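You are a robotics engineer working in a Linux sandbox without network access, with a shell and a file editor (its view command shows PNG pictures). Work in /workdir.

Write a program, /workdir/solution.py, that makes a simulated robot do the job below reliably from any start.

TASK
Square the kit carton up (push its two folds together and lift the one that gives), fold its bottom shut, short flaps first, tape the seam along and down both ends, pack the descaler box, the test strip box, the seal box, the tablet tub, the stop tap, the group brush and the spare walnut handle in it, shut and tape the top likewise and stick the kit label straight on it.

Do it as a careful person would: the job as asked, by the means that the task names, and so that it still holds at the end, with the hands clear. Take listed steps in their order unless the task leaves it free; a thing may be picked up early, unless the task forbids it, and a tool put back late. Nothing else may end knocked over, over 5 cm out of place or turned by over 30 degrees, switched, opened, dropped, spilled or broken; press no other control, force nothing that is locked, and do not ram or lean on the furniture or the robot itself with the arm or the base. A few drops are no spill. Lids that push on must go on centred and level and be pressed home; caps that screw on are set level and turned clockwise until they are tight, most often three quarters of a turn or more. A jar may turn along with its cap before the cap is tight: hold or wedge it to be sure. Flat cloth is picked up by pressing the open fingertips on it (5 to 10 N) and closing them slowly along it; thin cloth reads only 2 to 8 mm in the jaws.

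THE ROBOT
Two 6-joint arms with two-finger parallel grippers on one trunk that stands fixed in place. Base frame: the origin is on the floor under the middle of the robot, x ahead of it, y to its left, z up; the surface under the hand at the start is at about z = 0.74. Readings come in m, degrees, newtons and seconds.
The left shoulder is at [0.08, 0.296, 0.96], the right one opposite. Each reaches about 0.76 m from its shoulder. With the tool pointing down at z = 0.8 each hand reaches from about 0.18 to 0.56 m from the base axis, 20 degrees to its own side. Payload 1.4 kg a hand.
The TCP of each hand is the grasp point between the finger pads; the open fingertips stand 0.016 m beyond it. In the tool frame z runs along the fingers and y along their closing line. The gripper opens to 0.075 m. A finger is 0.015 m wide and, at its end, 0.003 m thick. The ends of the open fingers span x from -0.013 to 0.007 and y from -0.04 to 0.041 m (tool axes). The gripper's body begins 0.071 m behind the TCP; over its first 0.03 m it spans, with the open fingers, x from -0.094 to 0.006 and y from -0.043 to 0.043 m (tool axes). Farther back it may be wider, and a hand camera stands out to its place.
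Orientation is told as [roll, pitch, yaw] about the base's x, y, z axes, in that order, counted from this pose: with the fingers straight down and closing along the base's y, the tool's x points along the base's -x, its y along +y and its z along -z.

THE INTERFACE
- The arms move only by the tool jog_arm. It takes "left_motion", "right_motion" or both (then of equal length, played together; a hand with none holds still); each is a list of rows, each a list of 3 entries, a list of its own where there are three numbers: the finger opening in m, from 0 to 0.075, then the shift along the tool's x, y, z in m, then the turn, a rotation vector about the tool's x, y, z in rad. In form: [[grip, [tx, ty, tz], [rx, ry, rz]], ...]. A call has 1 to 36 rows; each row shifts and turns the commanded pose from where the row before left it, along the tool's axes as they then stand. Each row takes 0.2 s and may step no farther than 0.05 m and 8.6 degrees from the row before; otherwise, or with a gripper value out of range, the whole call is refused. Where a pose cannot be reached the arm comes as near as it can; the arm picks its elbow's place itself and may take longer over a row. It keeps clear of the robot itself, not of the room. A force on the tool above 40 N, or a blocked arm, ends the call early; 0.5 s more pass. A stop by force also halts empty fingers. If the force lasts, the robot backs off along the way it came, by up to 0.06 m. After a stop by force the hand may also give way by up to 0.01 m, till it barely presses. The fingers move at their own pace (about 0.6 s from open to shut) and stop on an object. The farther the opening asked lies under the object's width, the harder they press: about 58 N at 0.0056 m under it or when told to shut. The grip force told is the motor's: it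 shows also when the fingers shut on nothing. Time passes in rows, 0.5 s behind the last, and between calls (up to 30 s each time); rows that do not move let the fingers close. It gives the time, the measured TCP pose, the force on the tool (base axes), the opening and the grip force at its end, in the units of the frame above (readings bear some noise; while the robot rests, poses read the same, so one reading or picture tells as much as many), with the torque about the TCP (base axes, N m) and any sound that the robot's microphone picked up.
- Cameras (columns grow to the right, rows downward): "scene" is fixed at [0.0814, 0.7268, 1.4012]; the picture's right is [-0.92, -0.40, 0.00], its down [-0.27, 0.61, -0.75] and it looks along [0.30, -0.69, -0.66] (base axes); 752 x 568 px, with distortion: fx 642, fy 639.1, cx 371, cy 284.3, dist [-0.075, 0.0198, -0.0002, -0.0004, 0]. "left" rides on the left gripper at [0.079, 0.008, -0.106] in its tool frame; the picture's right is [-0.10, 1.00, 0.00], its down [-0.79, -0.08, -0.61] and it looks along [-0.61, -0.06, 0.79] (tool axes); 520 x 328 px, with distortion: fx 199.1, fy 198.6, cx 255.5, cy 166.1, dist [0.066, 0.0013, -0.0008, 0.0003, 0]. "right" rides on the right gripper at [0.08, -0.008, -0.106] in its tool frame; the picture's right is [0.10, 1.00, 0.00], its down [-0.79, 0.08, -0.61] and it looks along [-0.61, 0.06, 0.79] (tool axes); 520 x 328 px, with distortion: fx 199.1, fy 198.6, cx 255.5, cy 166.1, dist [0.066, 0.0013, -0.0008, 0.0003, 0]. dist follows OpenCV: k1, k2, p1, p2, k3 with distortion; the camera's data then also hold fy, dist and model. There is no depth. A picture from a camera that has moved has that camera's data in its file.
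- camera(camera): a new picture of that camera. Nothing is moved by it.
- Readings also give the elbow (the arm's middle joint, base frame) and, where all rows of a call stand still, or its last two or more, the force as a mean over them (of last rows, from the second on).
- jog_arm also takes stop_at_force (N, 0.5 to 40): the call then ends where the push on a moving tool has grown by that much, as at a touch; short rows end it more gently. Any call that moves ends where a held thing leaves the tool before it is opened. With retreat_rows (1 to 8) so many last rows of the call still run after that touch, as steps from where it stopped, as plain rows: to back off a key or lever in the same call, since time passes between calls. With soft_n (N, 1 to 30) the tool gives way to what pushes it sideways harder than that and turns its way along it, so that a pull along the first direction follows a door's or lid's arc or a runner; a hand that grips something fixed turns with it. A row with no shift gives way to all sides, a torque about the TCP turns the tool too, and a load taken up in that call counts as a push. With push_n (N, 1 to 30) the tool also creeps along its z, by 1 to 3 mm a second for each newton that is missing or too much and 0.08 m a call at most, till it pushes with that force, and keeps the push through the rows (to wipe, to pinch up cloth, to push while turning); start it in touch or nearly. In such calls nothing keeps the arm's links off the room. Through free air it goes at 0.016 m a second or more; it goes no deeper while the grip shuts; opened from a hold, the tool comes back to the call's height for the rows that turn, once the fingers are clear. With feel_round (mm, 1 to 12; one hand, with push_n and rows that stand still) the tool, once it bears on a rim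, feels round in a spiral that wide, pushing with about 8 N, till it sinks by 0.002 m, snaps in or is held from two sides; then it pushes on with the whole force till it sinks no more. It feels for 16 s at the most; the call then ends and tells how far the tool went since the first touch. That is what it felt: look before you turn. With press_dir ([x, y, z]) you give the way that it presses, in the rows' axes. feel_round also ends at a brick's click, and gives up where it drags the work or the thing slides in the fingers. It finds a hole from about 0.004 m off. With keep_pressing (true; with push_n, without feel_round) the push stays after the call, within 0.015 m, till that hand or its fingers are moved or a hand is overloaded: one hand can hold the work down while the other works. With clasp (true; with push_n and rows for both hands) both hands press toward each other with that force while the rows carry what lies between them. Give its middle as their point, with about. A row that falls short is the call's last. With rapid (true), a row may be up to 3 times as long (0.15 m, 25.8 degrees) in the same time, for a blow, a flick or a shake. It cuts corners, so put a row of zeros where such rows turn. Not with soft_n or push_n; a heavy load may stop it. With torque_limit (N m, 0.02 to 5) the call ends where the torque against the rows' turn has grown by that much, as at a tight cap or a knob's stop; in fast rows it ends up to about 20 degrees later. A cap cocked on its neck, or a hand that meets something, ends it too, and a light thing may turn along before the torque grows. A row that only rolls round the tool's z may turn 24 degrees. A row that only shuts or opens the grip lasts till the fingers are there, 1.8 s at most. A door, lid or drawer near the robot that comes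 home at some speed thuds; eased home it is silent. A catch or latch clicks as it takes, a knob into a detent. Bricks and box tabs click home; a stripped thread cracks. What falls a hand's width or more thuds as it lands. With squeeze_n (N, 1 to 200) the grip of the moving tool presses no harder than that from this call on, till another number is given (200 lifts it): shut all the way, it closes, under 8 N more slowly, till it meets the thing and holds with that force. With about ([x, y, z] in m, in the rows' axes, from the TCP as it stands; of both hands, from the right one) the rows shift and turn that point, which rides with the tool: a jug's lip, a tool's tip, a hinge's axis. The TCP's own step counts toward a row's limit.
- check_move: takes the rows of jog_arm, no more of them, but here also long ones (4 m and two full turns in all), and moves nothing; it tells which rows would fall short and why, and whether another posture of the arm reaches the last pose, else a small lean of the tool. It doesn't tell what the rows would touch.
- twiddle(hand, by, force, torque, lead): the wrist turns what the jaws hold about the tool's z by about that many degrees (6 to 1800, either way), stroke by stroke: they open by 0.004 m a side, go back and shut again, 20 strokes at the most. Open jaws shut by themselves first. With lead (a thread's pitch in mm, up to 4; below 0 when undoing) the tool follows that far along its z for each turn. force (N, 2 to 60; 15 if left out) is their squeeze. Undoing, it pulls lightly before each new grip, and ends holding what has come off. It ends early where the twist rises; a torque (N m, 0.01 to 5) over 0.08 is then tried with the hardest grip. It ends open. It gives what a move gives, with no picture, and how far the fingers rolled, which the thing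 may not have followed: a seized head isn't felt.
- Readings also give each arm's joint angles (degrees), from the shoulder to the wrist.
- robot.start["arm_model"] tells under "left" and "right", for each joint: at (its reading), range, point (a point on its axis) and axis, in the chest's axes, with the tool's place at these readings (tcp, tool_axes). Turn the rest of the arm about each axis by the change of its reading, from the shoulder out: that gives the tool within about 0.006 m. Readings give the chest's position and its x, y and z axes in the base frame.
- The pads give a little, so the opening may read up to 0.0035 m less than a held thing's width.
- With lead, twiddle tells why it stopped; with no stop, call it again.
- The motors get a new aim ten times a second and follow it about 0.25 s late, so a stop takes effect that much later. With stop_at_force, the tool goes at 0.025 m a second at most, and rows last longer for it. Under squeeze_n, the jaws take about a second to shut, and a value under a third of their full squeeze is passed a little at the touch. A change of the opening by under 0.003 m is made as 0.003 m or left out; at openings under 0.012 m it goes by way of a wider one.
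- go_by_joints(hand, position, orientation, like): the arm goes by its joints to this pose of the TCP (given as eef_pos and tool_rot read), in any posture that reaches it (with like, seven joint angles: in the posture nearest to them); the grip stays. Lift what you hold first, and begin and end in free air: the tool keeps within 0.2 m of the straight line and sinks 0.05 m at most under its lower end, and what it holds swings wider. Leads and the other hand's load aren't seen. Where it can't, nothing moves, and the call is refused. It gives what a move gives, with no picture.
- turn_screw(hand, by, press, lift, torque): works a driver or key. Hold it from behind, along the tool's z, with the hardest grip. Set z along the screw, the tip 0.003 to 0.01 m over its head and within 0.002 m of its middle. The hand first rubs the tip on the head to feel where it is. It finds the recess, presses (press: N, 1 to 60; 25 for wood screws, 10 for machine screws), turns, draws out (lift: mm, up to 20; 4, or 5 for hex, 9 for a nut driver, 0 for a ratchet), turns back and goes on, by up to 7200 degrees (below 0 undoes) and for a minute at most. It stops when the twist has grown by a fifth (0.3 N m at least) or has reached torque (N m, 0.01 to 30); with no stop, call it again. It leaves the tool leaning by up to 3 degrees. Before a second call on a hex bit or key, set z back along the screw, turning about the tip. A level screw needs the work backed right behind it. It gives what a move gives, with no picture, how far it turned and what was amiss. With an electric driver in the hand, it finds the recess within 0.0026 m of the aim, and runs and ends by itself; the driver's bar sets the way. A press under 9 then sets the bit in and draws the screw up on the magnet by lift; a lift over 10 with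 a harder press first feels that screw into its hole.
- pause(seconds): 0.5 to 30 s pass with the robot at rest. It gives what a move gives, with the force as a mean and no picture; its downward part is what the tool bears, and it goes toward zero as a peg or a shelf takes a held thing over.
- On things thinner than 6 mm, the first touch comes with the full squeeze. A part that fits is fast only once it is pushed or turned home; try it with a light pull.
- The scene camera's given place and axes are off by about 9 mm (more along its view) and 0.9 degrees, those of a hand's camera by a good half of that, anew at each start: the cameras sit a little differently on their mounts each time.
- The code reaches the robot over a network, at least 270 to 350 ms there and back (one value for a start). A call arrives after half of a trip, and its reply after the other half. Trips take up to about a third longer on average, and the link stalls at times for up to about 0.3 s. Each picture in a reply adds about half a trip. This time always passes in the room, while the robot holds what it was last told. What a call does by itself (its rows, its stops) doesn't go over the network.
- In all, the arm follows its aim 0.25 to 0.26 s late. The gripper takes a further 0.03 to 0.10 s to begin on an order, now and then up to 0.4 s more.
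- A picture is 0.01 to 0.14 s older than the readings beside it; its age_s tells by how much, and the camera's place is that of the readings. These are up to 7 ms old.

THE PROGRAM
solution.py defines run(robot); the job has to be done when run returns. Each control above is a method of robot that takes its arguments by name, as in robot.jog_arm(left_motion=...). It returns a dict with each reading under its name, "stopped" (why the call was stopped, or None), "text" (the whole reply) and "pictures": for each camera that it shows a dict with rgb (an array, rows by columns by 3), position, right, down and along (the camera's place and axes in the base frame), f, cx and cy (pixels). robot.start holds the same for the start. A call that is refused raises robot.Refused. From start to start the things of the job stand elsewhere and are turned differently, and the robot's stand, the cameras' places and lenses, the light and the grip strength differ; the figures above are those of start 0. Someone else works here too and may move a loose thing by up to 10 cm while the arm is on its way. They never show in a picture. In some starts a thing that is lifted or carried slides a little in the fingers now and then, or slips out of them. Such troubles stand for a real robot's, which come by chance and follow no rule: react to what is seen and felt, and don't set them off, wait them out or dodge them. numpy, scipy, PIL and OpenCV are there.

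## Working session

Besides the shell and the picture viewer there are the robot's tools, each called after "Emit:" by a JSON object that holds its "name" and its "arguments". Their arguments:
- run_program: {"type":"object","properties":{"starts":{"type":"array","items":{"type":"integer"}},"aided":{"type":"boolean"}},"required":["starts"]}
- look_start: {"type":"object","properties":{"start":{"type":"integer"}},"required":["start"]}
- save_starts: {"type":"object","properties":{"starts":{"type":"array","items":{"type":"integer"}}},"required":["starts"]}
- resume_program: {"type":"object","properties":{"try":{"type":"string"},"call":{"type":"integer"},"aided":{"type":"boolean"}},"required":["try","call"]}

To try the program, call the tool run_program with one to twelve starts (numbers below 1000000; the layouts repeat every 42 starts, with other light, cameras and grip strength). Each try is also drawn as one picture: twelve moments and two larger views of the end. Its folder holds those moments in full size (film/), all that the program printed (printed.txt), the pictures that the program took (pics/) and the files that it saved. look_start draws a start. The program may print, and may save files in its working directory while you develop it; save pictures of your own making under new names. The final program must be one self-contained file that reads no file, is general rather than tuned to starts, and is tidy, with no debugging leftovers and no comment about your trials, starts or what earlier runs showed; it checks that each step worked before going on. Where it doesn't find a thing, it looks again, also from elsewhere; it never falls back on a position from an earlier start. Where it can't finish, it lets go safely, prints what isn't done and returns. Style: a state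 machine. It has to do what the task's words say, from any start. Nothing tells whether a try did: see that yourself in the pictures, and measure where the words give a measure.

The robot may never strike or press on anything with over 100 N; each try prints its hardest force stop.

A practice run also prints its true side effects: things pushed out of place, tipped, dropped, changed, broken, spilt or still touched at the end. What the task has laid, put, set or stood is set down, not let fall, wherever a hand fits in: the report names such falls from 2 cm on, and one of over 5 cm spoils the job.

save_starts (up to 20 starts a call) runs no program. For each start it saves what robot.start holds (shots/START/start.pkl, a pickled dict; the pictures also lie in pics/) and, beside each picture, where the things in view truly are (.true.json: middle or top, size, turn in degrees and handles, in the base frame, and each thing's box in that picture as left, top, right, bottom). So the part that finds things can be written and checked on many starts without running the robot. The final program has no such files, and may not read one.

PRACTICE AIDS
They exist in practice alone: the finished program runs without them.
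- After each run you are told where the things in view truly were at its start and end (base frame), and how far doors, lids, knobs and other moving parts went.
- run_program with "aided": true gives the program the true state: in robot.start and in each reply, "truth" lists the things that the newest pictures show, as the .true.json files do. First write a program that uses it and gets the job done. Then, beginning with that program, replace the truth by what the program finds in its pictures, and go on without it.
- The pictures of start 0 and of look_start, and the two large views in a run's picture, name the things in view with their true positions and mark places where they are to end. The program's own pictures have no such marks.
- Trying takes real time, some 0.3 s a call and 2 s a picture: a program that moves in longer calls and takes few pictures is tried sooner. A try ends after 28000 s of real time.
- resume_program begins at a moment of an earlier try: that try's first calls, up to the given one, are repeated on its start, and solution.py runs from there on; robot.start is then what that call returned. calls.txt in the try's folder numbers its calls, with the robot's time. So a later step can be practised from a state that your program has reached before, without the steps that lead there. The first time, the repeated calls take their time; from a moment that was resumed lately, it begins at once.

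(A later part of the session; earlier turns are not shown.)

```bash
cd /workdir && cat exp/e26.py
```

```text
def run(robot):
    rig=Rig(robot);rig.picture('scene');kap=12
    c,u,w=box(rig);top=c+0.047*Z;G=0.045;rig.grip={h:G for h in HANDS}
    P=lambda h,phi,F=0,**k:pad_pose(h,top,SIDE[h]*u,0.122,w,phi,F,G,np.interp(phi,[0,60,90],[15,22,22]),kap,**k)
    both(rig,*[P(h,0,out=0.012) for h in HANDS]);show(rig,'ready');parts(rig)
    t=0;Ff=lambda a:np.interp(a,[0,15],[1,5.5])
    for goal,k,hold in ((15,1,0),(45,1,0),(90,1,0),(30,0,0),(90,1,0),(30,0,0),(90,1,10),(30,0,0),(90,1,30),(30,0,0),(90,1,120),(30,0,0),(90,1,240),(30,0,0)):
        A=np.linspace(t,goal,int(abs(goal-t)/8)+2)[1:];t=goal
        rig.play({h:[P(h,a,F=k*Ff(a)) for a in A] for h in HANDS});print(goal,hold);parts(rig)
        for k in range(0,hold,30): rig.last=robot.pause(seconds=min(hold,30))
        if hold: parts(rig)
```

```bash
cd /workdir && cat src/core.py src/motion.py src/dev.py src/devtail.py mk.sh l.sh v.sh
```

```text
import re

import numpy as np
import cv2
from scipy.optimize import least_squares
from scipy.spatial.transform import Rotation as Rot

# ---------------------------------------------------------------- geometry

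X, Y, Z = np.eye(3)
DOWN = np.diag([-1.0, 1.0, -1.0])
HANDS = ("left", "right")
SIDE = {"left": 1.0, "right": -1.0}


def vec(*a):
    return np.array(a, float)


def unit(v):
    return np.asarray(v, float) / np.linalg.norm(v)


def turn(axis, degrees):
    return Rot.from_rotvec(unit(axis) * np.radians(degrees)).as_matrix()


def rpy(roll, pitch, yaw):
    return Rot.from_euler("xyz", [roll, pitch, yaw], degrees=True).as_matrix() @ DOWN


def rotvec(R):
    return Rot.from_matrix(R).as_rotvec()


def angle_between(Ra, Rb):
    return np.degrees(np.linalg.norm(rotvec(Ra.T @ Rb)))


def wrap(degrees, period=360.0):
    return (degrees + period / 2) % period - period / 2


def heading(degrees):
    return vec(np.cos(np.radians(degrees)), np.sin(np.radians(degrees)), 0)


def bearing(v):
    return np.degrees(np.arctan2(v[1], v[0]))


def tool_axes(z, x):
    """Tool frame with the fingers along z and its x as near to the given x as can be."""
    z = unit(z)
    x = unit(x - np.dot(x, z) * z)
    return np.column_stack([x, np.cross(z, x), z])


# ---------------------------------------------------------------- arm kinematics

UPPER, FORE, FORE_BEND, LINK = 0.264, np.hypot(0.245, 0.06), np.arctan2(0.06, 0.245), 0.0743
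WRIST_TO_TCP = vec(0.044, 0, 0.166)
LIMITS = np.array([[-148, 173], [-88, 118], [2, 175], [-88, 88], [2, 178], [-118, 118]], float)


def arm_base(hand):
    return vec(0.06, 0.3 * SIDE[hand], 0.96)


def forward(hand, q, chain=False):
    """TCP place and axes from the six joint angles; with chain, also shoulder, elbow and wrist."""
    s = SIDE[hand]
    a = np.radians(q)
    out = heading(-s * q[0])
    normal = np.cross(Z, out)
    way = lambda t: np.sin(t) * out + np.cos(t) * Z
    shoulder = arm_base(hand) + 0.02 * out
    elbow = shoulder + UPPER * way(a[1])
    knuckle = elbow + FORE * way(a[1] + a[2] - FORE_BEND)
    pitch = a[1] + a[2] + a[3]
    link, x0 = way(pitch), way(pitch + np.pi / 2)
    wrist = knuckle + LINK * link
    swing = s * (a[4] - np.pi / 2)
    z = np.cos(swing) * link + np.sin(swing) * normal
    y0 = np.cross(z, x0)
    x = np.cos(a[5]) * x0 - s * np.sin(a[5]) * y0
    R = np.column_stack([x, np.cross(z, x), z])
    p = wrist + R @ WRIST_TO_TCP
    return (p, R, [shoulder, elbow, knuckle, wrist]) if chain else (p, R)


def inverse(hand, p, R):
    """Joint angles for a TCP pose, limits not heeded; None beyond the arm's length."""
    s = SIDE[hand]
    w = p - R @ WRIST_TO_TCP - arm_base(hand)
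    out = heading(bearing(w))
    normal = vec(-out[1], out[0], 0)
    z = R[:, 2]
    swing = np.arcsin(np.clip(z @ normal, -1, 1))
    pitch = np.arctan2(z @ out, z[2]) % (2 * np.pi)
    r = w @ out - 0.02 - LINK * np.sin(pitch)
    h = w[2] - LINK * np.cos(pitch)
    c = (r * r + h * h - UPPER ** 2 - FORE ** 2) / (2 * UPPER * FORE)
    if abs(c) > 1:
        return None
    bend = np.arccos(c)
    lift = np.arctan2(r, h) - np.arctan2(FORE * np.sin(bend), UPPER + FORE * np.cos(bend))
    elbow = bend + FORE_BEND
    x0 = np.cos(pitch) * out - np.sin(pitch) * Z
    roll = np.arctan2(-s * (R[:, 0] @ np.cross(z, x0)), R[:, 0] @ x0)
    return vec(-s * bearing(w), np.degrees(lift), np.degrees(elbow), wrap(np.degrees(pitch - lift - elbow)),
               90 + s * np.degrees(swing), np.degrees(roll))


def slack(hand, p, R):
    """Degrees left to the nearest joint limit or to the stretched arm; below 0 when out of reach."""
    q = inverse(hand, p, R)
    if q is None:
        return -50.0
    return min((q - LIMITS[:, 0]).min(), (LIMITS[:, 1] - q).min(), q[2] - 24)


def within_reach(hand, pose):
    """The pose itself, or the nearest one that the joints allow; the place counts more than the turn."""
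    p, R = pose[:2]
    if slack(hand, p, R) > 1.5:
        return pose
    low, high = LIMITS[:, 0] + 1.5, LIMITS[:, 1] - 1.5
    low[2] = 25.5
    q, inward = inverse(hand, p, R), p
    while q is None:
        inward = inward + 0.02 * unit(arm_base(hand) - (inward - R @ WRIST_TO_TCP))
        q = inverse(hand, inward, R)

    def miss(q):
        p1, R1 = forward(hand, q)
        return np.r_[(p1 - p) * 10, rotvec(R1 @ R.T)]
    q = least_squares(miss, np.clip(q, low + 0.01, high - 0.01), bounds=(low, high), xtol=1e-5).x
    return forward(hand, q) + tuple(pose[2:])


def jacobian(hand, q, point=None):
    """Motion of a point that rides with the tool (the TCP by default), and turn, per radian of each joint."""
    p, R = forward(hand, q)
    point = p if point is None else point
    local = R.T @ (point - p)
    columns = []
    for step in np.eye(6) * 0.05:
        p1, R1 = forward(hand, q + step)
        columns.append(np.r_[p1 + R1 @ local - point, rotvec(R1 @ R.T)] / np.radians(0.05))
    return np.array(columns).T


STIFFNESS = vec(80, 80, 80, 10, 10, 10)


def loaded(hand, pose, *loads):
    """The pose to ask for, so that the soft joints come to rest at the given pose while the hand
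    exerts these (point, force) loads."""
    q = inverse(hand, *pose)
    if q is None:
        return pose
    torque = sum(jacobian(hand, q, point)[:3].T @ force for point, force in loads)
    return forward(hand, q + np.degrees(torque / STIFFNESS))


# ---------------------------------------------------------------- moving the arms

class Trouble(Exception):
    """A step did not work."""


def line(start, end, step=0.03, turn_step=7.0, count=None):
    """Poses from start (left out) to end on a straight line."""
    (pa, Ra), (pb, Rb) = start, end
    rv = rotvec(Ra.T @ Rb)
    n = count or int(np.ceil(max(np.linalg.norm(pb - pa) / step, np.degrees(np.linalg.norm(rv)) / turn_step, 1)))
    return [(pa + (pb - pa) * k / n, Ra @ Rot.from_rotvec(rv * k / n).as_matrix()) for k in range(1, n + 1)]


def resample(start, poses, step, turn_step):
    out = []
    for pose in poses:
        out += line(out[-1] if out else start, pose, step, turn_step)
    return out


class Rig:
    """The two arms, moved along paths of poses in the frame of their readings."""

    def __init__(self, robot):
        self.robot = robot
        self.last = robot.start
        self.aim = {h: self.pose(h) for h in HANDS}
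        self.grip = {h: min(0.075, float(self.last[h + "_finger_gap"])) for h in HANDS}

    def pose(self, hand):
        return vec(*self.last[hand + "_eef_pos"]), rpy(*self.last[hand + "_tool_rot"])

    def joints(self, hand):
        return np.delete(vec(*self.last[hand + "_joint angles"]), 2)

    def force(self, hand):
        return vec(*self.last.get(hand + "_mean force", self.last[hand + "_contact_force"]))

    def gap(self, hand):
        return self.last[hand + "_finger_gap"]

    def rows(self, hand, poses):
        p, R = self.aim[hand]
        rows = []
        for pose in poses:
            if len(pose) > 2:
                self.grip[hand] = pose[2]
            rows.append([float(self.grip[hand]), (R.T @ (pose[0] - p)).tolist(), rotvec(R.T @ pose[1]).tolist()])
            p, R = pose[:2]
        self.aim[hand] = (p, R)
        return rows

    def steps(self, paths):
        """The paths made equally long, kept within reach and cut into steps that a row can take."""
        n = max(len(path) for path in paths.values())
        out = {h: [] for h in paths}
        at = dict(self.aim)
        for k in range(n):
            to = {h: within_reach(h, path[k] if k < len(path) else path[-1][:2]) for h, path in paths.items()}
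            count = max(len(line(at[h][:2], to[h][:2], 0.049, 8.5)) for h in paths)
            for h in paths:
                out[h] += [pose + tuple(to[h][2:]) for pose in line(at[h][:2], to[h][:2], count=count)]
            at.update(to)
        return out

    def play(self, paths, carrying=False, **options):
        """Runs the paths of one or both hands; returns why that was stopped, or None.
        Unless something is carried, a thing that leaves the fingers does not end the move."""
        paths = self.steps(paths)
        while paths[next(iter(paths))]:
            motion = {h + "_motion": self.rows(h, path[:36]) for h, path in paths.items()}
            self.last = self.robot.jog_arm(**motion, **options)
            stopped, done = self.last["stopped"], 36
            for h in paths:
                if stopped or f"{h} hand out of reach" in self.last["text"]:
                    self.aim[h] = self.pose(h)
            if stopped:
                if carrying or "left the tool" not in stopped:
                    return stopped
                done = int(re.search(r"row (\d+)", stopped).group(1))
            paths = {h: path[done:] for h, path in paths.items()}
            if paths[next(iter(paths))]:
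                paths = self.steps(paths)
        return None

    def move(self, hand, *poses, step=0.03, turn_step=7.0, **options):
        return self.play({hand: resample(self.aim[hand], poses, step, turn_step)}, **options)

    def swing_path(self, hand, pose):
        """Poses on the way to a pose with all joints turning evenly."""
        qa, qb = (inverse(hand, *within_reach(hand, end)) for end in (self.aim[hand], pose))
        for n in range(1, 200):
            path = [forward(hand, qa + (qb - qa) * k / n) for k in range(n + 1)]
            if all(np.linalg.norm(a[0] - b[0]) < 0.045 and angle_between(a[1], b[1]) < 8.3
                   for a, b in zip(path, path[1:])):
                return path[1:]

    def swing(self, **poses):
        return self.play({h: self.swing_path(h, pose) for h, pose in poses.items()})

    def set_grip(self, hand, gap, **options):
        return self.play({hand: [self.aim[hand] + (gap,)]}, **options)

    def picture(self, camera):
        self.last = {**self.last, **self.robot.camera(camera=camera)}
        return self.last["pictures"][camera]


import builtins, sys, pickle
_log = open("log.txt", "w", buffering=1)
def print(*a, **k):
    builtins.print(*a, **k, file=_log)
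def euler(R):
    return Rot.from_matrix(R @ DOWN).as_euler("xyz", degrees=True)
def show(rig, tag="", hands=HANDS):
    s=f"{rig.last['time_s']:.1f} {tag}"
    for h in hands:
        p,R=rig.pose(h);a,A=rig.aim[h]
        s+=f" | {h[0]} {p.round(3)} off{((p-a)*1000).round(0).astype(int)} {angle_between(R,A):.0f}d F{rig.force(h).round(0).astype(int)} g{rig.gap(h)*1000:.0f}"
    print(s,rig.last['stopped'] or "",*[f"{k}={v}" for k,v in rig.last.items() if 'sound' in k or 'heard' in k])
def truth(rig):
    return {t['name']:t for t in rig.last.get('truth',[])}
def parts(rig):
    T=truth(rig);s="   "
    if 'kit carton' in T: t=T['kit carton'];s+=f"C{t['centre']} y{t['yaw']:.0f} t{t['tilt']:.0f} "
    w=[T[n]['now'] if 'back' not in n else 180-T[n]['now'] for n in T if n.endswith(' wall')]
    if w: s+=f"th={w[0]:.1f} "
    for n in sorted(T):
        if 'flap' in n and abs(T[n]['now'])>=1: s+="".join(w[0] for w in n.split()[2:4])+f"={T[n]['now']:.0f} "
    print(s)
np.set_printoptions(suppress=True,linewidth=200,precision=4)
def lookat(hand,target,dist,az,el,roll=0):
    """tool pose whose camera looks at target (upper part of picture), from azimuth az (direction of view) and elevation el"""
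    v=np.cos(np.radians(el))*heading(az)-np.sin(np.radians(el))*Z
    R=turn(v,roll)@tool_axes(v,-Z if el<80 else -heading(az))@turn(Y,12)
    cam=target-dist*v
    return cam-R@vec(0.08,0,-0.106),R
_play=Rig.play
_rec=open("rec.pkl","wb")
def _rplay(self,paths,**o):
    for h,P in paths.items():
        k=[slack(h,*p[:2]) for p in P];i=int(np.argmin(k))
        if k[i]<-3: print('!! reach',h,i,len(P),round(k[i],1),P[i][0].round(3),inverse(h,*P[i][:2]))
    r=_play(self,paths,**o)
    if 'out of reach' in self.last['text']: print('!!',[l for l in self.last['text'].split('\n') if 'out of reach' in l])
    pickle.dump(dict(aim=dict(self.aim),opt=o,**{k:v for k,v in self.last.items() if k not in('pictures','text')}),_rec);_rec.flush()
    return r
Rig.play=_rplay
import os
def start_no():
    return int(os.path.basename(os.getcwd()).split('start')[-1])
def theta(rig):
    T=truth(rig);w=[T[n]['now'] if 'back' not in n else 180-T[n]['now'] for n in T if n.endswith(' wall')]
    return w[0] if w else None
def front(rig):
    T=truth(rig)
    if 'kit carton' in T: t=T['kit carton'];return vec(*t['centre']),t['yaw']
    t=T['kit carton inside'];return vec(*t['top'])+0.045*heading(t['yaw']+90)-0.086*Z,t['yaw']

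_run=run
def run(robot):
    import traceback
    try: _run(robot)
    except Exception: print(traceback.format_exc()[-900:])
#!/bin/bash
# usage: mk.sh exp.py  -> solution.py from the parts plus an experiment
cd /workdir; cat $(cat src/ORDER | sed 's#^#src/#') src/dev.py "$@" src/devtail.py > solution.py && python3 -m py_compile solution.py
#!/bin/bash
# l.sh [n] : logs of the newest n runs (or $R)
for R in ${R:-$(ls -d /workdir/runs/* | sort -V | tail -${1:-1})}; do echo "== $(basename $R)"; cut -c1-${W:-220} $R/log.txt | tail -${T:-400}; grep -v '^$' $R/printed.txt | tail -12; done
#!/bin/bash
# v.sh out cols scale glob...   montage from the newest run (or $R)
R=${R:-$(ls -d /workdir/runs/* | sort -V | tail -1)}; o=$1; c=$2; s=$3; shift 3
cd $R; python3 /workdir/tools_montage.py /workdir/tmp/$o.png $c $s $(for g in "$@"; do ls $g; done)
```

```bash
cd /workdir && cat exp/st1.py exp/st2.py exp/st3.py exp/st4.py exp/e4.py
```

```text
TABLE=0.74
def frame(rig):
    c,yw=front(rig);c[2]=TABLE;u=heading(yw);return c,u,np.cross(Z,u)
def tip_pose(tip,z,x):
    z=unit(z);return tip-0.016*z,tool_axes(z,x)
def both(rig,A,B,n=None,**o):
    n=n or max(len(line(rig.aim['left'],A)),len(line(rig.aim['right'],B)))
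    return rig.play({'left':line(rig.aim['left'],A,count=n),'right':line(rig.aim['right'],B,count=n)},**o)
def square(rig,side=-1):
    c,u,w=frame(rig)
    o=side*w
    if side<0: pin=lambda tip:tip_pose(tip,-Z-np.tan(np.radians(25))*o+np.tan(np.radians(15))*u,-u)
    else: pin=lambda tip:tip_pose(tip,-Z-np.tan(np.radians(6))*o+np.tan(np.radians(30))*u,-w)
    G=0.075
    def fork(tip,p):
        a=np.radians(p);z=-np.cos(a)*u-np.sin(a)*Z;up=-np.sin(a)*u+np.cos(a)*Z
        return tip_pose(tip+G/2*up,z,-w)
    rig.grip={'left':0.0,'right':G}
    E=c-0.03*u+0.137*o;R0=c+0.305*u+0.04*o;P0=E+0.012*o
    rig.swing(left=pin(P0+0.05*Z),right=fork(R0+0.06*Z,68))
    both(rig,loaded('left',pin(P0),(P0,-2*Z)),fork(R0-0.002*Z,68),8);show(rig,'table');z0=rig.pose('left')[0][2]
    rig.move('left',pin(P0+0.025*Z))
    dz=z0-pin(P0)[0][2];cmd=P0+(dz+0.006)*Z
    for k in range(4):
        rig.move('left',pin(cmd-k*0.007*o),step=0.004);h=rig.pose('left')[0][2]-z0;show(rig,f'h {h:.4f}',['left'])
        cmd[2]+=0.7*(0.007-h)
    P1=cmd-0.021*o;P1[2]=0.744+dz
    rig.move('left',loaded('left',pin(P1),(P1,-7*Z)),step=0.004);show(rig,f"pinned {rig.pose('left')[0][2]-z0:.4f}",['left'])
    rig.picture('scene');parts(rig)
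    c,u,w=frame(rig);o=side*w
    e=lambda th:np.cos(np.radians(th))*u+np.sin(np.radians(th))*Z
    p=68
    def B(th,H,V,Wc=0,d=None,at=0.04):
        if d is None: d=np.interp(th,[10,60],[0.007,0.018])
        tip=c+0.12*u+0.004*Z+at*o+0.17*e(th)+0.004*e(th-90)-d*e(max(th,p))
        return loaded('right',fork(tip,p),(tip,-H*u+V*Z+Wc*H*o))
    B1=lambda th,k=1:B(th,k*np.interp(th,[2,25,60],[3.5,4,3.8]),k*np.interp(th,[2,25,60],[1,0.6,-0.3]),0.45)
    rig.move('right',B1(2),step=0.008);show(rig,'touch',['right'])
    t=2
    for top in (30,62):
        rig.move('right',*[B1(th) for th in np.linspace(t,top,11)[1:]]);show(rig,f'top {top}');parts(rig);t=top
    rig.robot.pause(seconds=10)
    rig.move('right',*[B1(th,np.interp(th,[15,60],[0.1,0.8])) for th in np.arange(60,5,-5)]);parts(rig)
    q,R=rig.aim['right'];rig.move('right',(q+0.03*u,R));parts(rig)
    stop=lambda tip:tip_pose(tip,-np.cos(np.radians(33))*Z+np.sin(np.radians(33))*u,-w)
    q,R=rig.pose('left')
    rig.move('left',(q+0.003*Z,R),(q+0.04*Z+0.005*o,R),step=0.015);parts(rig)
    rig.picture('scene');c,u,w=frame(rig);S=c-0.12*u+0.001*Z;t=theta(rig)
    rig.move('left',(q+0.04*Z+0.005*o-0.14*u,R),stop(S-0.025*u+0.05*Z),stop(S-0.025*u));show(rig,'by fold');parts(rig)
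    A=lambda H:loaded('left',stop(S),(S,-2*Z+H*u))
    dd=lambda th:np.interp(th,[10,60,90,135],[0.016,0.022,0.024,0.034])
    q,R=B(t,0,0,0,dd(t),0);rig.move('right',(q+0.025*u,R))
    both(rig,A(2),B(t,2,0,0,dd(t),0),6);show(rig,'stop');parts(rig)
    Hs=lambda th:np.interp(th,[15,45,60,90,110,135],[8,6.5,5.5,3.5,2,1])
    Vs=lambda th:np.interp(th,[15,45,60,90,100,120,135],[0,-1.5,-2,-4,-6,-5,-4])
    both(rig,A(8),B(t,8,0,0,dd(t),0),6);show(rig,'H8');parts(rig)
    for top in (25,40,60,80,100):
        T=np.linspace(t,top,8)[1:]
        rig.play({'left':[A(Hs(th)) for th in T],'right':[B(th,Hs(th),Vs(th),0,dd(th),0) for th in T]});show(rig,f'top {top}');parts(rig);t=top
    rig.picture('scene')
    rig.move('left',stop(S-0.04*u+0.04*Z),stop(S-0.14*u+0.14*Z));parts(rig)
    for top in (118,136):
        rig.move('right',*[B(th,Hs(th),Vs(th),0,dd(th),0) for th in np.arange(t,top+.1,3.)]);show(rig,f'top {top}');parts(rig);t=top
    rig.picture('scene')
    rig.robot.pause(seconds=10)
    rig.move('right',*[B(th,0,np.interp(th,[95,130],[3,-2]),0,dd(th),0) for th in np.arange(135,84,-5)]);parts(rig)
    q,R=rig.aim['right'];rig.move('right',(q+0.05*u+0.05*Z,R));parts(rig)
    rig.picture('scene')
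def clasp_pose(h,c,u,phi,gap,force=0,gam=73,cam=1):
    s=SIDE[h];g=np.radians(gam);w=np.cross(Z,u)
    d=turn(-u,phi)@w
    tip=c-s*(0.122+gap)*u
    P=tip_pose(tip,np.cos(g)*d+s*np.sin(g)*u,cam*s*u)
    return loaded(h,P,(tip,force*s*u+(0.5*Z if force else 0*Z)))
def quarter(rig,c,u,down,fore,spread,to=vec(0.36,0,0)):
    """c: middle of the walls; down, fore: how far the carton reaches below and ahead of it"""
    rig.grip={h:spread for h in HANDS}
    p0=37
    rig.swing(**{h:(clasp_pose(h,c+0.08*Z,u,p0+15,0.06)) for h in HANDS})
    both(rig,*[clasp_pose(h,c,u,p0,0.03) for h in HANDS])
    both(rig,*[clasp_pose(h,c,u,p0,0,4) for h in HANDS],n=8);show(rig,'clasp');parts(rig);rig.picture('scene')
    path={h:[] for h in HANDS};y0=bearing(u)
    steps=[(0,0.01),(0,0.025)]+[(a,0.03) for a in np.arange(5,90.1,5)]+[(90,0.02),(90,0.01),(90,0.003),(90,-0.003)]
    for a,lift in steps:
        k=a/90;m=c+k*(to-c);m[2]=TABLE+down*np.cos(np.radians(a))+fore*np.sin(np.radians(a))+lift
        uu=heading(y0+k*(-90-y0))
        for h in HANDS: path[h].append(clasp_pose(h,m,uu,p0+a,0,4))
    rig.play({h:path[h][:11] for h in HANDS});show(rig,'half');parts(rig);rig.picture('scene')
    rig.play({h:path[h][11:] for h in HANDS});show(rig,'down');parts(rig)
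    m[2]+=0.003
    both(rig,*[clasp_pose(h,m,uu,p0+90,0.04) for h in HANDS],n=6);parts(rig);rig.picture('scene')
    both(rig,*[clasp_pose(h,m+0.1*Z,uu,p0+45,0.06) for h in HANDS])
def wallz(rig):
    T=truth(rig);return [T[n]['centre'][2] for n in('kit carton left wall','kit carton right wall') if n in T]
def tilt(rig):
    T=truth(rig);return T['kit carton']['tilt'] if 'kit carton' in T else None
def quarter(rig,c,u,down,fore,back,up=0.0,to=vec(0.36,0,0),p0=37,dp=90,F=4,gam=74):
    """c: middle of the walls; down, fore: how far the carton reaches below and ahead of it; hold `back` behind it"""
    rig.grip={h:0.0 for h in HANDS};w=np.cross(Z,u)
    cp=lambda h,*a:clasp_pose(h,*a,gam=gam)
    c=c-back*w+up*Z;fore+=back;down+=up
    rig.swing(**{h:(cp(h,c+0.1*Z,u,p0+15,0.05)) for h in HANDS})
    both(rig,*[cp(h,c,u,p0,0.025) for h in HANDS])
    both(rig,*[cp(h,c,u,p0,0,F) for h in HANDS],n=8);show(rig,'clasp');parts(rig);rig.picture('scene')
    y0=bearing(u)
    steps=[(0,0.005)]+[(a,0.012) for a in np.arange(5,90.1,5)]+[(90,0.012),(90,0.006),(90,0.0),(90,-0.005)]
    path={h:[] for h in HANDS}
    for a,lift in steps:
        k=a/90;m=c+k*(to-c);m[2]=TABLE+down*np.cos(np.radians(a))+fore*np.sin(np.radians(a))+lift
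        uu=heading(y0+k*(-90-y0))
        for h in HANDS: path[h].append(cp(h,m,uu,p0+k*dp,0,F))
    for i,j in ((0,4),(4,7),(7,10),(10,13),(13,16),(16,19),(19,99)):
        rig.play({h:path[h][i:j] for h in HANDS});show(rig,f'a {steps[:j][-1]}');parts(rig)
        if j==10: rig.picture('scene')
    m[2]+=0.003
    both(rig,*[cp(h,m,uu,p0+dp,0.04) for h in HANDS],n=6);parts(rig);rig.picture('scene')
    both(rig,*[cp(h,m+0.05*Z,uu,p0+dp/2,0.08) for h in HANDS])
def box(rig):
    """middle of the walls, long axis (to the right), from truth"""
    T=truth(rig)
    a,b=T['kit carton left wall']['centre'],T['kit carton right wall']['centre']
    u=unit(vec(*b)-vec(*a));u=u if u[1]<0 else -u
    return (vec(*a)+vec(*b))/2,u,np.cross(Z,u)
def dump(rig):
    for t in truth(rig).values():
        if 'carton' in t['name'] or 'tape' in t['name']: print({k:v for k,v in t.items() if k not in('box','shut_open','moves','handles')})
def find_gun(rig):
    rig.swing(right=lookat('right',vec(0.42,-0.45,0.76),0.3,-20,65));rig.picture('right')
    g=truth(rig)['blue tape gun'];return g,turn(Z,g['yaw']),vec(*g['handles'][0])
def long_pose(h,top,u,phi,F=0,r=0.07,dz=0,out=0):
    w=np.cross(Z,u);s=SIDE[h];i=-s*w;a=np.radians(phi)
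    along=np.interp(phi,[30,50,75],[0,0.02,0.06])
    tip=top-(0.087+out)*i+r*(np.cos(a)*Z+np.sin(a)*i)+0.002*(np.sin(a)*Z-np.cos(a)*i)+dz*Z-s*along*u
    if h=='left': p,R=tip_pose(tip,-Z+0.8*u,-w);p=p-0.006*R[:,0]
    else: p,R=tip_pose(tip,-Z-0.8*u+0.8*w,-w);p=p+np.interp(phi,[0,60],[0.008,0])*R[:,0]
    return loaded(h,(p,R),(tip,F*(np.cos(a)*i-np.sin(a)*Z)))
def flap_axes(i,d,lam,kap):
    """fingers down, closing along i; leaning to point along i by lam and along d by kap"""
    return turn(np.cross(i,Z),lam)@turn(np.cross(d,Z),kap)@tool_axes(-Z,-d)
def away(h,p,d): return d if d@(p-arm_base(h))>0 else -d
def pinch_square(rig,goal,az,kap=20):
    c,u,w=box(rig);th=theta(rig)
    def G(h,c,u,shear,dz=0,out=0):
        uu=turn(Z,shear)@u;s=SIDE[h]
        return c+(0.047+0.086-0.02+dz)*Z-s*(0.122+out)*u,flap_axes(s*uu,np.cross(Z,uu),0,kap)
    rig.grip={h:0.045 for h in HANDS};sh=th-90
    rig.swing(**{h:G(h,c,u,sh,0.055,0.1) for h in HANDS})
    both(rig,*[G(h,c,u,sh,0.055) for h in HANDS])
    both(rig,*[G(h,c,u,sh) for h in HANDS]);show(rig,'down');parts(rig)
    rig.play({h:[G(h,c,u,sh)+(0.0,)] for h in HANDS},squeeze_n=30);show(rig,'pinch');parts(rig)
    a0=bearing(u);goal=vec(goal[0],goal[1],c[2])
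    rig.play({h:[G(h,c+k*(goal-c),heading(a0+k*(az-180-a0)),sh*(1-k)) for k in np.linspace(0,1,10)] for h in HANDS});show(rig,'sq');parts(rig)
    c=goal;u=heading(az-180);sh=0
    for k in range(2):
        sh+=90-theta(rig);both(rig,*[G(h,c,u,sh) for h in HANDS],n=2);show(rig,f'sq {sh}');parts(rig)
    rig.play({h:[G(h,c,u,sh)+(0.045,)] for h in HANDS});parts(rig)
def pad_pose(h,top,i,half,d,phi,F,G,lam,kap,r=0.06,dz=0,out=0,along=0):
    a=np.radians(phi)
    tip=top-(half+out)*i+r*(np.cos(a)*Z+np.sin(a)*i)+0.002*(np.sin(a)*Z-np.cos(a)*i)+dz*Z+along*d
    R=flap_axes(i,d,lam,kap);y=R[:,1]*np.sign(R[:,1]@i)
    return loaded(h,(tip+G/2*y-0.016*R[:,2],R),(tip,F*(np.cos(a)*i-np.sin(a)*Z)))
def fold_short(rig,kap=20):
    c,u,w=box(rig);top=c+0.047*Z;G=0.045
    P=lambda h,phi,F=0,**k:pad_pose(h,top,SIDE[h]*u,0.122,w,phi,F,G,np.interp(phi,[0,60,90],[15,22,25]),kap,**k)
    both(rig,*[P(h,0,out=0.012) for h in HANDS]);show(rig,'ready');parts(rig)
    t=0;Ff=lambda a:np.interp(a,[0,15],[1,5.5])
    for goal,k,hold in ((15,1,0),(45,1,0),(90,1,0),(135,1,3),(70,0,0)):
        A=np.linspace(t,goal,int(abs(goal-t)/6)+2)[1:];t=goal
        rig.play({h:[P(h,a,F=k*Ff(a)) for a in A] for h in HANDS});show(rig,f'phi {goal}');parts(rig)
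        if hold: rig.picture('scene');rig.robot.pause(seconds=hold)
    both(rig,*[P(h,70,dz=0.09,out=0.05) for h in HANDS]);parts(rig)
def long_pose(h,top,u,phi,F=0,dz=0,out=0):
    w=np.cross(Z,u);s=SIDE[h];i=-s*w;a=np.radians(phi)
    along=np.interp(phi,[40,60,85],[0,0.015,0.04]);r=np.interp(phi,[30,90],[0.062,0.055])
    tip=top-(0.087+out)*i+r*(np.cos(a)*Z+np.sin(a)*i)+0.002*(np.sin(a)*Z-np.cos(a)*i)+dz*Z-s*along*u
    z=-Z+0.5*i+0.7*u if h=='left' else -Z+1.0*i-0.3*u
    P=tip_pose(tip,z,-X)
    return loaded(h,P,(tip,F*(np.cos(a)*i-np.sin(a)*Z)))
def fold_long(rig,hold=1):
    c,u,w=box(rig);top=c+0.051*Z
    P=lambda h,*a,**k:long_pose(h,top,u,*a,**k)
    rig.grip={h:0.0 for h in HANDS}
    rig.swing(**{h:P(h,0,dz=0.06,out=0.035) for h in HANDS})
    both(rig,*[P(h,0,out=0.03) for h in HANDS]);show(rig,'ready');parts(rig)
    t=0;Ff=lambda a:np.interp(a,[0,15],[1,7.5])
    for goal,k,hold in ((0,1,0),(15,1,0),(30,1,0),(50,1,0),(70,1,0),(90,1,hold),(35,0,0)):
        A=np.linspace(t,goal,int(abs(goal-t)/6)+2)[1:];t=goal
        rig.play({h:[P(h,a,F=k*Ff(a)) for a in A] for h in HANDS});show(rig,f'phi {goal}');parts(rig)
        if hold: rig.picture('scene');rig.robot.pause(seconds=hold)
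    both(rig,*[P(h,35,dz=0.04,out=0.05) for h in HANDS]);parts(rig)
def run(robot):
    rig=Rig(robot)
    g=truth(rig)['blue tape gun'];G=turn(Z,g['yaw']);hp=vec(*g['handles'][0])
    t=np.radians(40)
    Rt=tool_axes(vec(np.sin(t),0,-np.cos(t)),-X); pt=vec(0.025,0,-0.006)   # tool in gun frame (origin handle centre)
    roller=vec(0.235,-0.033,0);com=vec(0.115,0.01,0)
    P=(hp+G@pt,G@Rt)
    rig.swing(right=(P[0]+0.08*Z,P[1]),left=lookat('left',vec(0.50,-0.09,0.79),0.32,-80,30))
    rig.move('right',P,step=0.015)
    rig.set_grip('right',0)
    rig.move('right',(P[0]+0.13*Z,P[1]),step=0.015)
    def gun(p,alpha,F=0*Z,az=200):
        u=heading(az);a=np.radians(alpha)
        xg=-(np.cos(a)*u+np.sin(a)*Z);zg=np.cross(Z,u)
        G=np.column_stack([xg,np.cross(zg,xg),zg])
        return loaded('right',(p+G@(pt-roller),G@Rt),(p+G@(com-roller),4*Z),(p,F))
    def rep(tag):
        show(rig,tag,['right']);g=truth(rig).get('blue tape gun');p,R=rig.pose('right');G=R@Rt.T
        print('   roller',(p+G@(roller-pt)).round(4),'zg',G[:,2].round(2),'alpha',np.degrees(np.arcsin(-G[2,0])).round(0),g and (g['centre'],g['yaw'],g['tilt']))
    u=heading(200);p0=vec(0.56,-0.08,0.754+0.0115)
    rig.swing(right=gun(p0+0.06*Z,50));rep('up')
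    rig.move('right',gun(p0+0.01*Z,50),step=0.01);rep('near');rig.picture('left')
    for f in (3,6,10):
        rig.move('right',gun(p0,50,-f*Z),step=0.01);rep(str(f))
    rig.picture('left')
    for d,a in ((0.03,50),(0.06,30),(0.09,15),(0.12,45),(0.13,80)):
        rig.move('right',gun(p0+d*u,a,-10*Z+2*u),step=0.01,turn_step=3);rep(str(d));parts(rig)
        rig.picture('left')
    rig.picture('scene')
    rig.move('right',gun(p0+0.13*u+0.05*Z,80),step=0.01);rep('lift');rig.picture('left');rig.picture('scene')
```

Emit:
{"name": "resume_program", "arguments": {"try": "runs/048_start14", "call": 60, "aided": true}}

```text
start 14: the program ran to its end; ended at 581 s after 30 calls; force stops 0; side effects: none; picture: runs/049_start14/film.png
truly, at the start (base frame, m): kit carton middle [0.415, -0.025, 0.742], turned -90.0 degrees; descaler box middle [0.626, 0.173, 0.757], turned 66.0 degrees; kit carton inside top [0.37, -0.025, 0.828], turned -90.0 degrees; test strip box middle [0.344, 0.323, 0.751], turned -66.0 degrees; seal box middle [0.538, 0.19, 0.753], turned -97.0 degrees; tablet tub middle [0.43, 0.33, 0.759], turned 130.0 degrees; stop tap middle [0.59, 0.268, 0.758], turned 49.0 degrees; group brush middle [0.644, 0.07, 0.755], turned -170.0 degrees; spare walnut handle middle [0.637, -0.099, 0.754], turned 162.0 degrees; kit label middle [0.645, -0.25, 0.815], turned -90.0 degrees; kit carton back bottom flap middle [0.321, -0.195, 0.752], turned to 0.0 degrees (shut 90.0, open 0.0); kit carton front bottom flap middle [0.321, -0.025, 0.742], turned to 0.0 degrees (shut 90.0, open 0.0); kit carton left bottom flap middle [0.325, 0.01, 0.749], turned to 0.0 degrees (shut 90.0, open 0.0); kit carton right bottom flap middle [0.325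, -0.23, 0.745], turned to -0.0 degrees (shut 90.0, open 0.0); kit carton back wall middle [0.415, -0.195, 0.752], turned to 178.0 degrees (shut 90.0, open 0.0); kit carton left wall middle [0.415, 0.01, 0.749], turned to 2.0 degrees (shut 90.0, open 0.0)
truly, at the end (base frame, m): kit carton middle [0.281, -0.028, 0.876], turned -59.0 degrees; descaler box middle [0.626, 0.173, 0.757], turned 66.0 degrees; kit carton inside top [0.355, 0.017, 0.921], turned -59.0 degrees; test strip box middle [0.344, 0.323, 0.751], turned -66.0 degrees; seal box middle [0.54, 0.21, 0.753], turned -94.0 degrees; stop tap middle [0.59, 0.268, 0.758], turned 49.0 degrees; group brush middle [0.644, 0.07, 0.755], turned -170.0 degrees; spare walnut handle middle [0.637, -0.099, 0.754], turned 162.0 degrees; kit label middle [0.645, -0.25, 0.815], turned -90.0 degrees; kit carton left bottom flap middle [0.312, 0.087, 0.947], turned to 57.1 degrees (shut 90.0, open 0.0); kit carton right bottom flap middle [0.401, -0.057, 0.943], turned to 63.2 degrees (shut 90.0, open 0.0); kit carton front bottom flap middle [0.281, -0.028, 0.97], turned to 0.4 degrees (shut 90.0, open 0.0); kit carton back bottom flap middle [0.434, 0.056, 0.97], turned to -0.4 degrees (shut 90.0, open 0.0); kit carton right wall middle [0.42, -0.091, 0.876], turned to 87.8 degrees (shut 90.0, open 0.0); kit carton left wall middle [0.295, 0.118, 0.876], turned to 87.8 degrees (shut 90.0, open 0.0); kit carton back wall middle [0.433, 0.056, 0.876], turned to 92.2 degrees (shut 90.0, open 0.0)
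truly, parts that move: kit carton back bottom flap turns from 90 (shut) to 0 (open) degrees: 0 at the start, -0.8 to 1.2 on the way, -0.4 at the end; kit carton front bottom flap turns from 90 (shut) to 0 (open) degrees: 0 at the start, 0 to 0.5 on the way, 0.4 at the end; kit carton left bottom flap turns from 90 (shut) to 0 (open) degrees: 0 at the start, -2.5 to 97.5 on the way, 57.1 at the end; kit carton right bottom flap turns from 90 (shut) to 0 (open) degrees: -0 at the start, -1.4 to 105.6 on the way, 63.2 at the end; kit carton back wall turns from 90 (shut) to 0 (open) degrees: 178 at the start, 84.5 to 178 on the way, 92.2 at the end; kit carton left wall turns from 90 (shut) to 0 (open) degrees: 2 at the start, 2 to 95.5 on the way, 87.8 at the end; kit carton right wall turns from 90 (shut) to 0 (open) degrees: 79.1 at the start, 79.1 to 95.5 on the way, 87.8 at the end; kit carton left top flap turns from 90 (shut) to 0 (open) degrees: 0.9 at the start, 0.9 to 0.9 on the way, 0.9 at the end
```

```bash
cd /workdir && ./l.sh
```

```text
== 049_start14
135.3 ready | l [0.305 0.102 1.005] off[1 2 1] 1d F[ 3 -2  2] g45 | r [ 0.447 -0.096  1.002] off[13  3 -2] 3d F[-8 -3 -5] g45 
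   C[0.299, -0.045, 0.876] y-57 t90 th=89.9 rb=-1 
15 0
   C[0.296, -0.048, 0.876] y-60 t90 th=91.6 lb=12 rb=11 
45 0
   C[0.295, -0.049, 0.876] y-60 t90 th=91.6 lb=40 rb=29 
90 0
   C[0.296, -0.047, 0.876] y-60 t90 th=91.5 bb=1 lb=95 rb=71 
30 0
   C[0.289, -0.043, 0.876] y-59 t90 th=91.1 bb=1 lb=48 rb=35 
90 0
   C[0.289, -0.036, 0.876] y-60 t90 th=89.6 lb=98 rb=70 
30 0
   C[0.286, -0.037, 0.876] y-60 t90 th=89.5 lb=52 rb=41 
90 10
   C[0.28, -0.03, 0.876] y-60 t90 th=89.4 lb=96 rb=90 
   C[0.28, -0.03, 0.876] y-60 t90 th=89.4 lb=96 rb=91 
30 0
   C[0.28, -0.029, 0.876] y-60 t90 th=89.0 lb=56 rb=54 
90 30
   C[0.281, -0.029, 0.876] y-60 t90 th=89.0 lb=96 rb=96 
   C[0.281, -0.029, 0.876] y-60 t90 th=89.0 lb=96 rb=97 
30 0
   C[0.281, -0.029, 0.876] y-60 t90 th=88.4 lb=57 rb=58 
90 120
   C[0.281, -0.029, 0.876] y-60 t90 th=88.4 lb=96 rb=103 
   C[0.281, -0.029, 0.876] y-60 t90 th=88.4 lb=96 rb=103 
30 0
   C[0.281, -0.028, 0.876] y-59 t90 th=88.0 lb=57 rb=62 
90 240
   C[0.281, -0.028, 0.876] y-59 t90 th=88.0 lb=96 rb=106 
   C[0.281, -0.028, 0.876] y-59 t90 th=88.0 lb=97 rb=106 
30 0
   C[0.281, -0.028, 0.876] y-59 t90 th=87.8 lb=57 rb=63 
```

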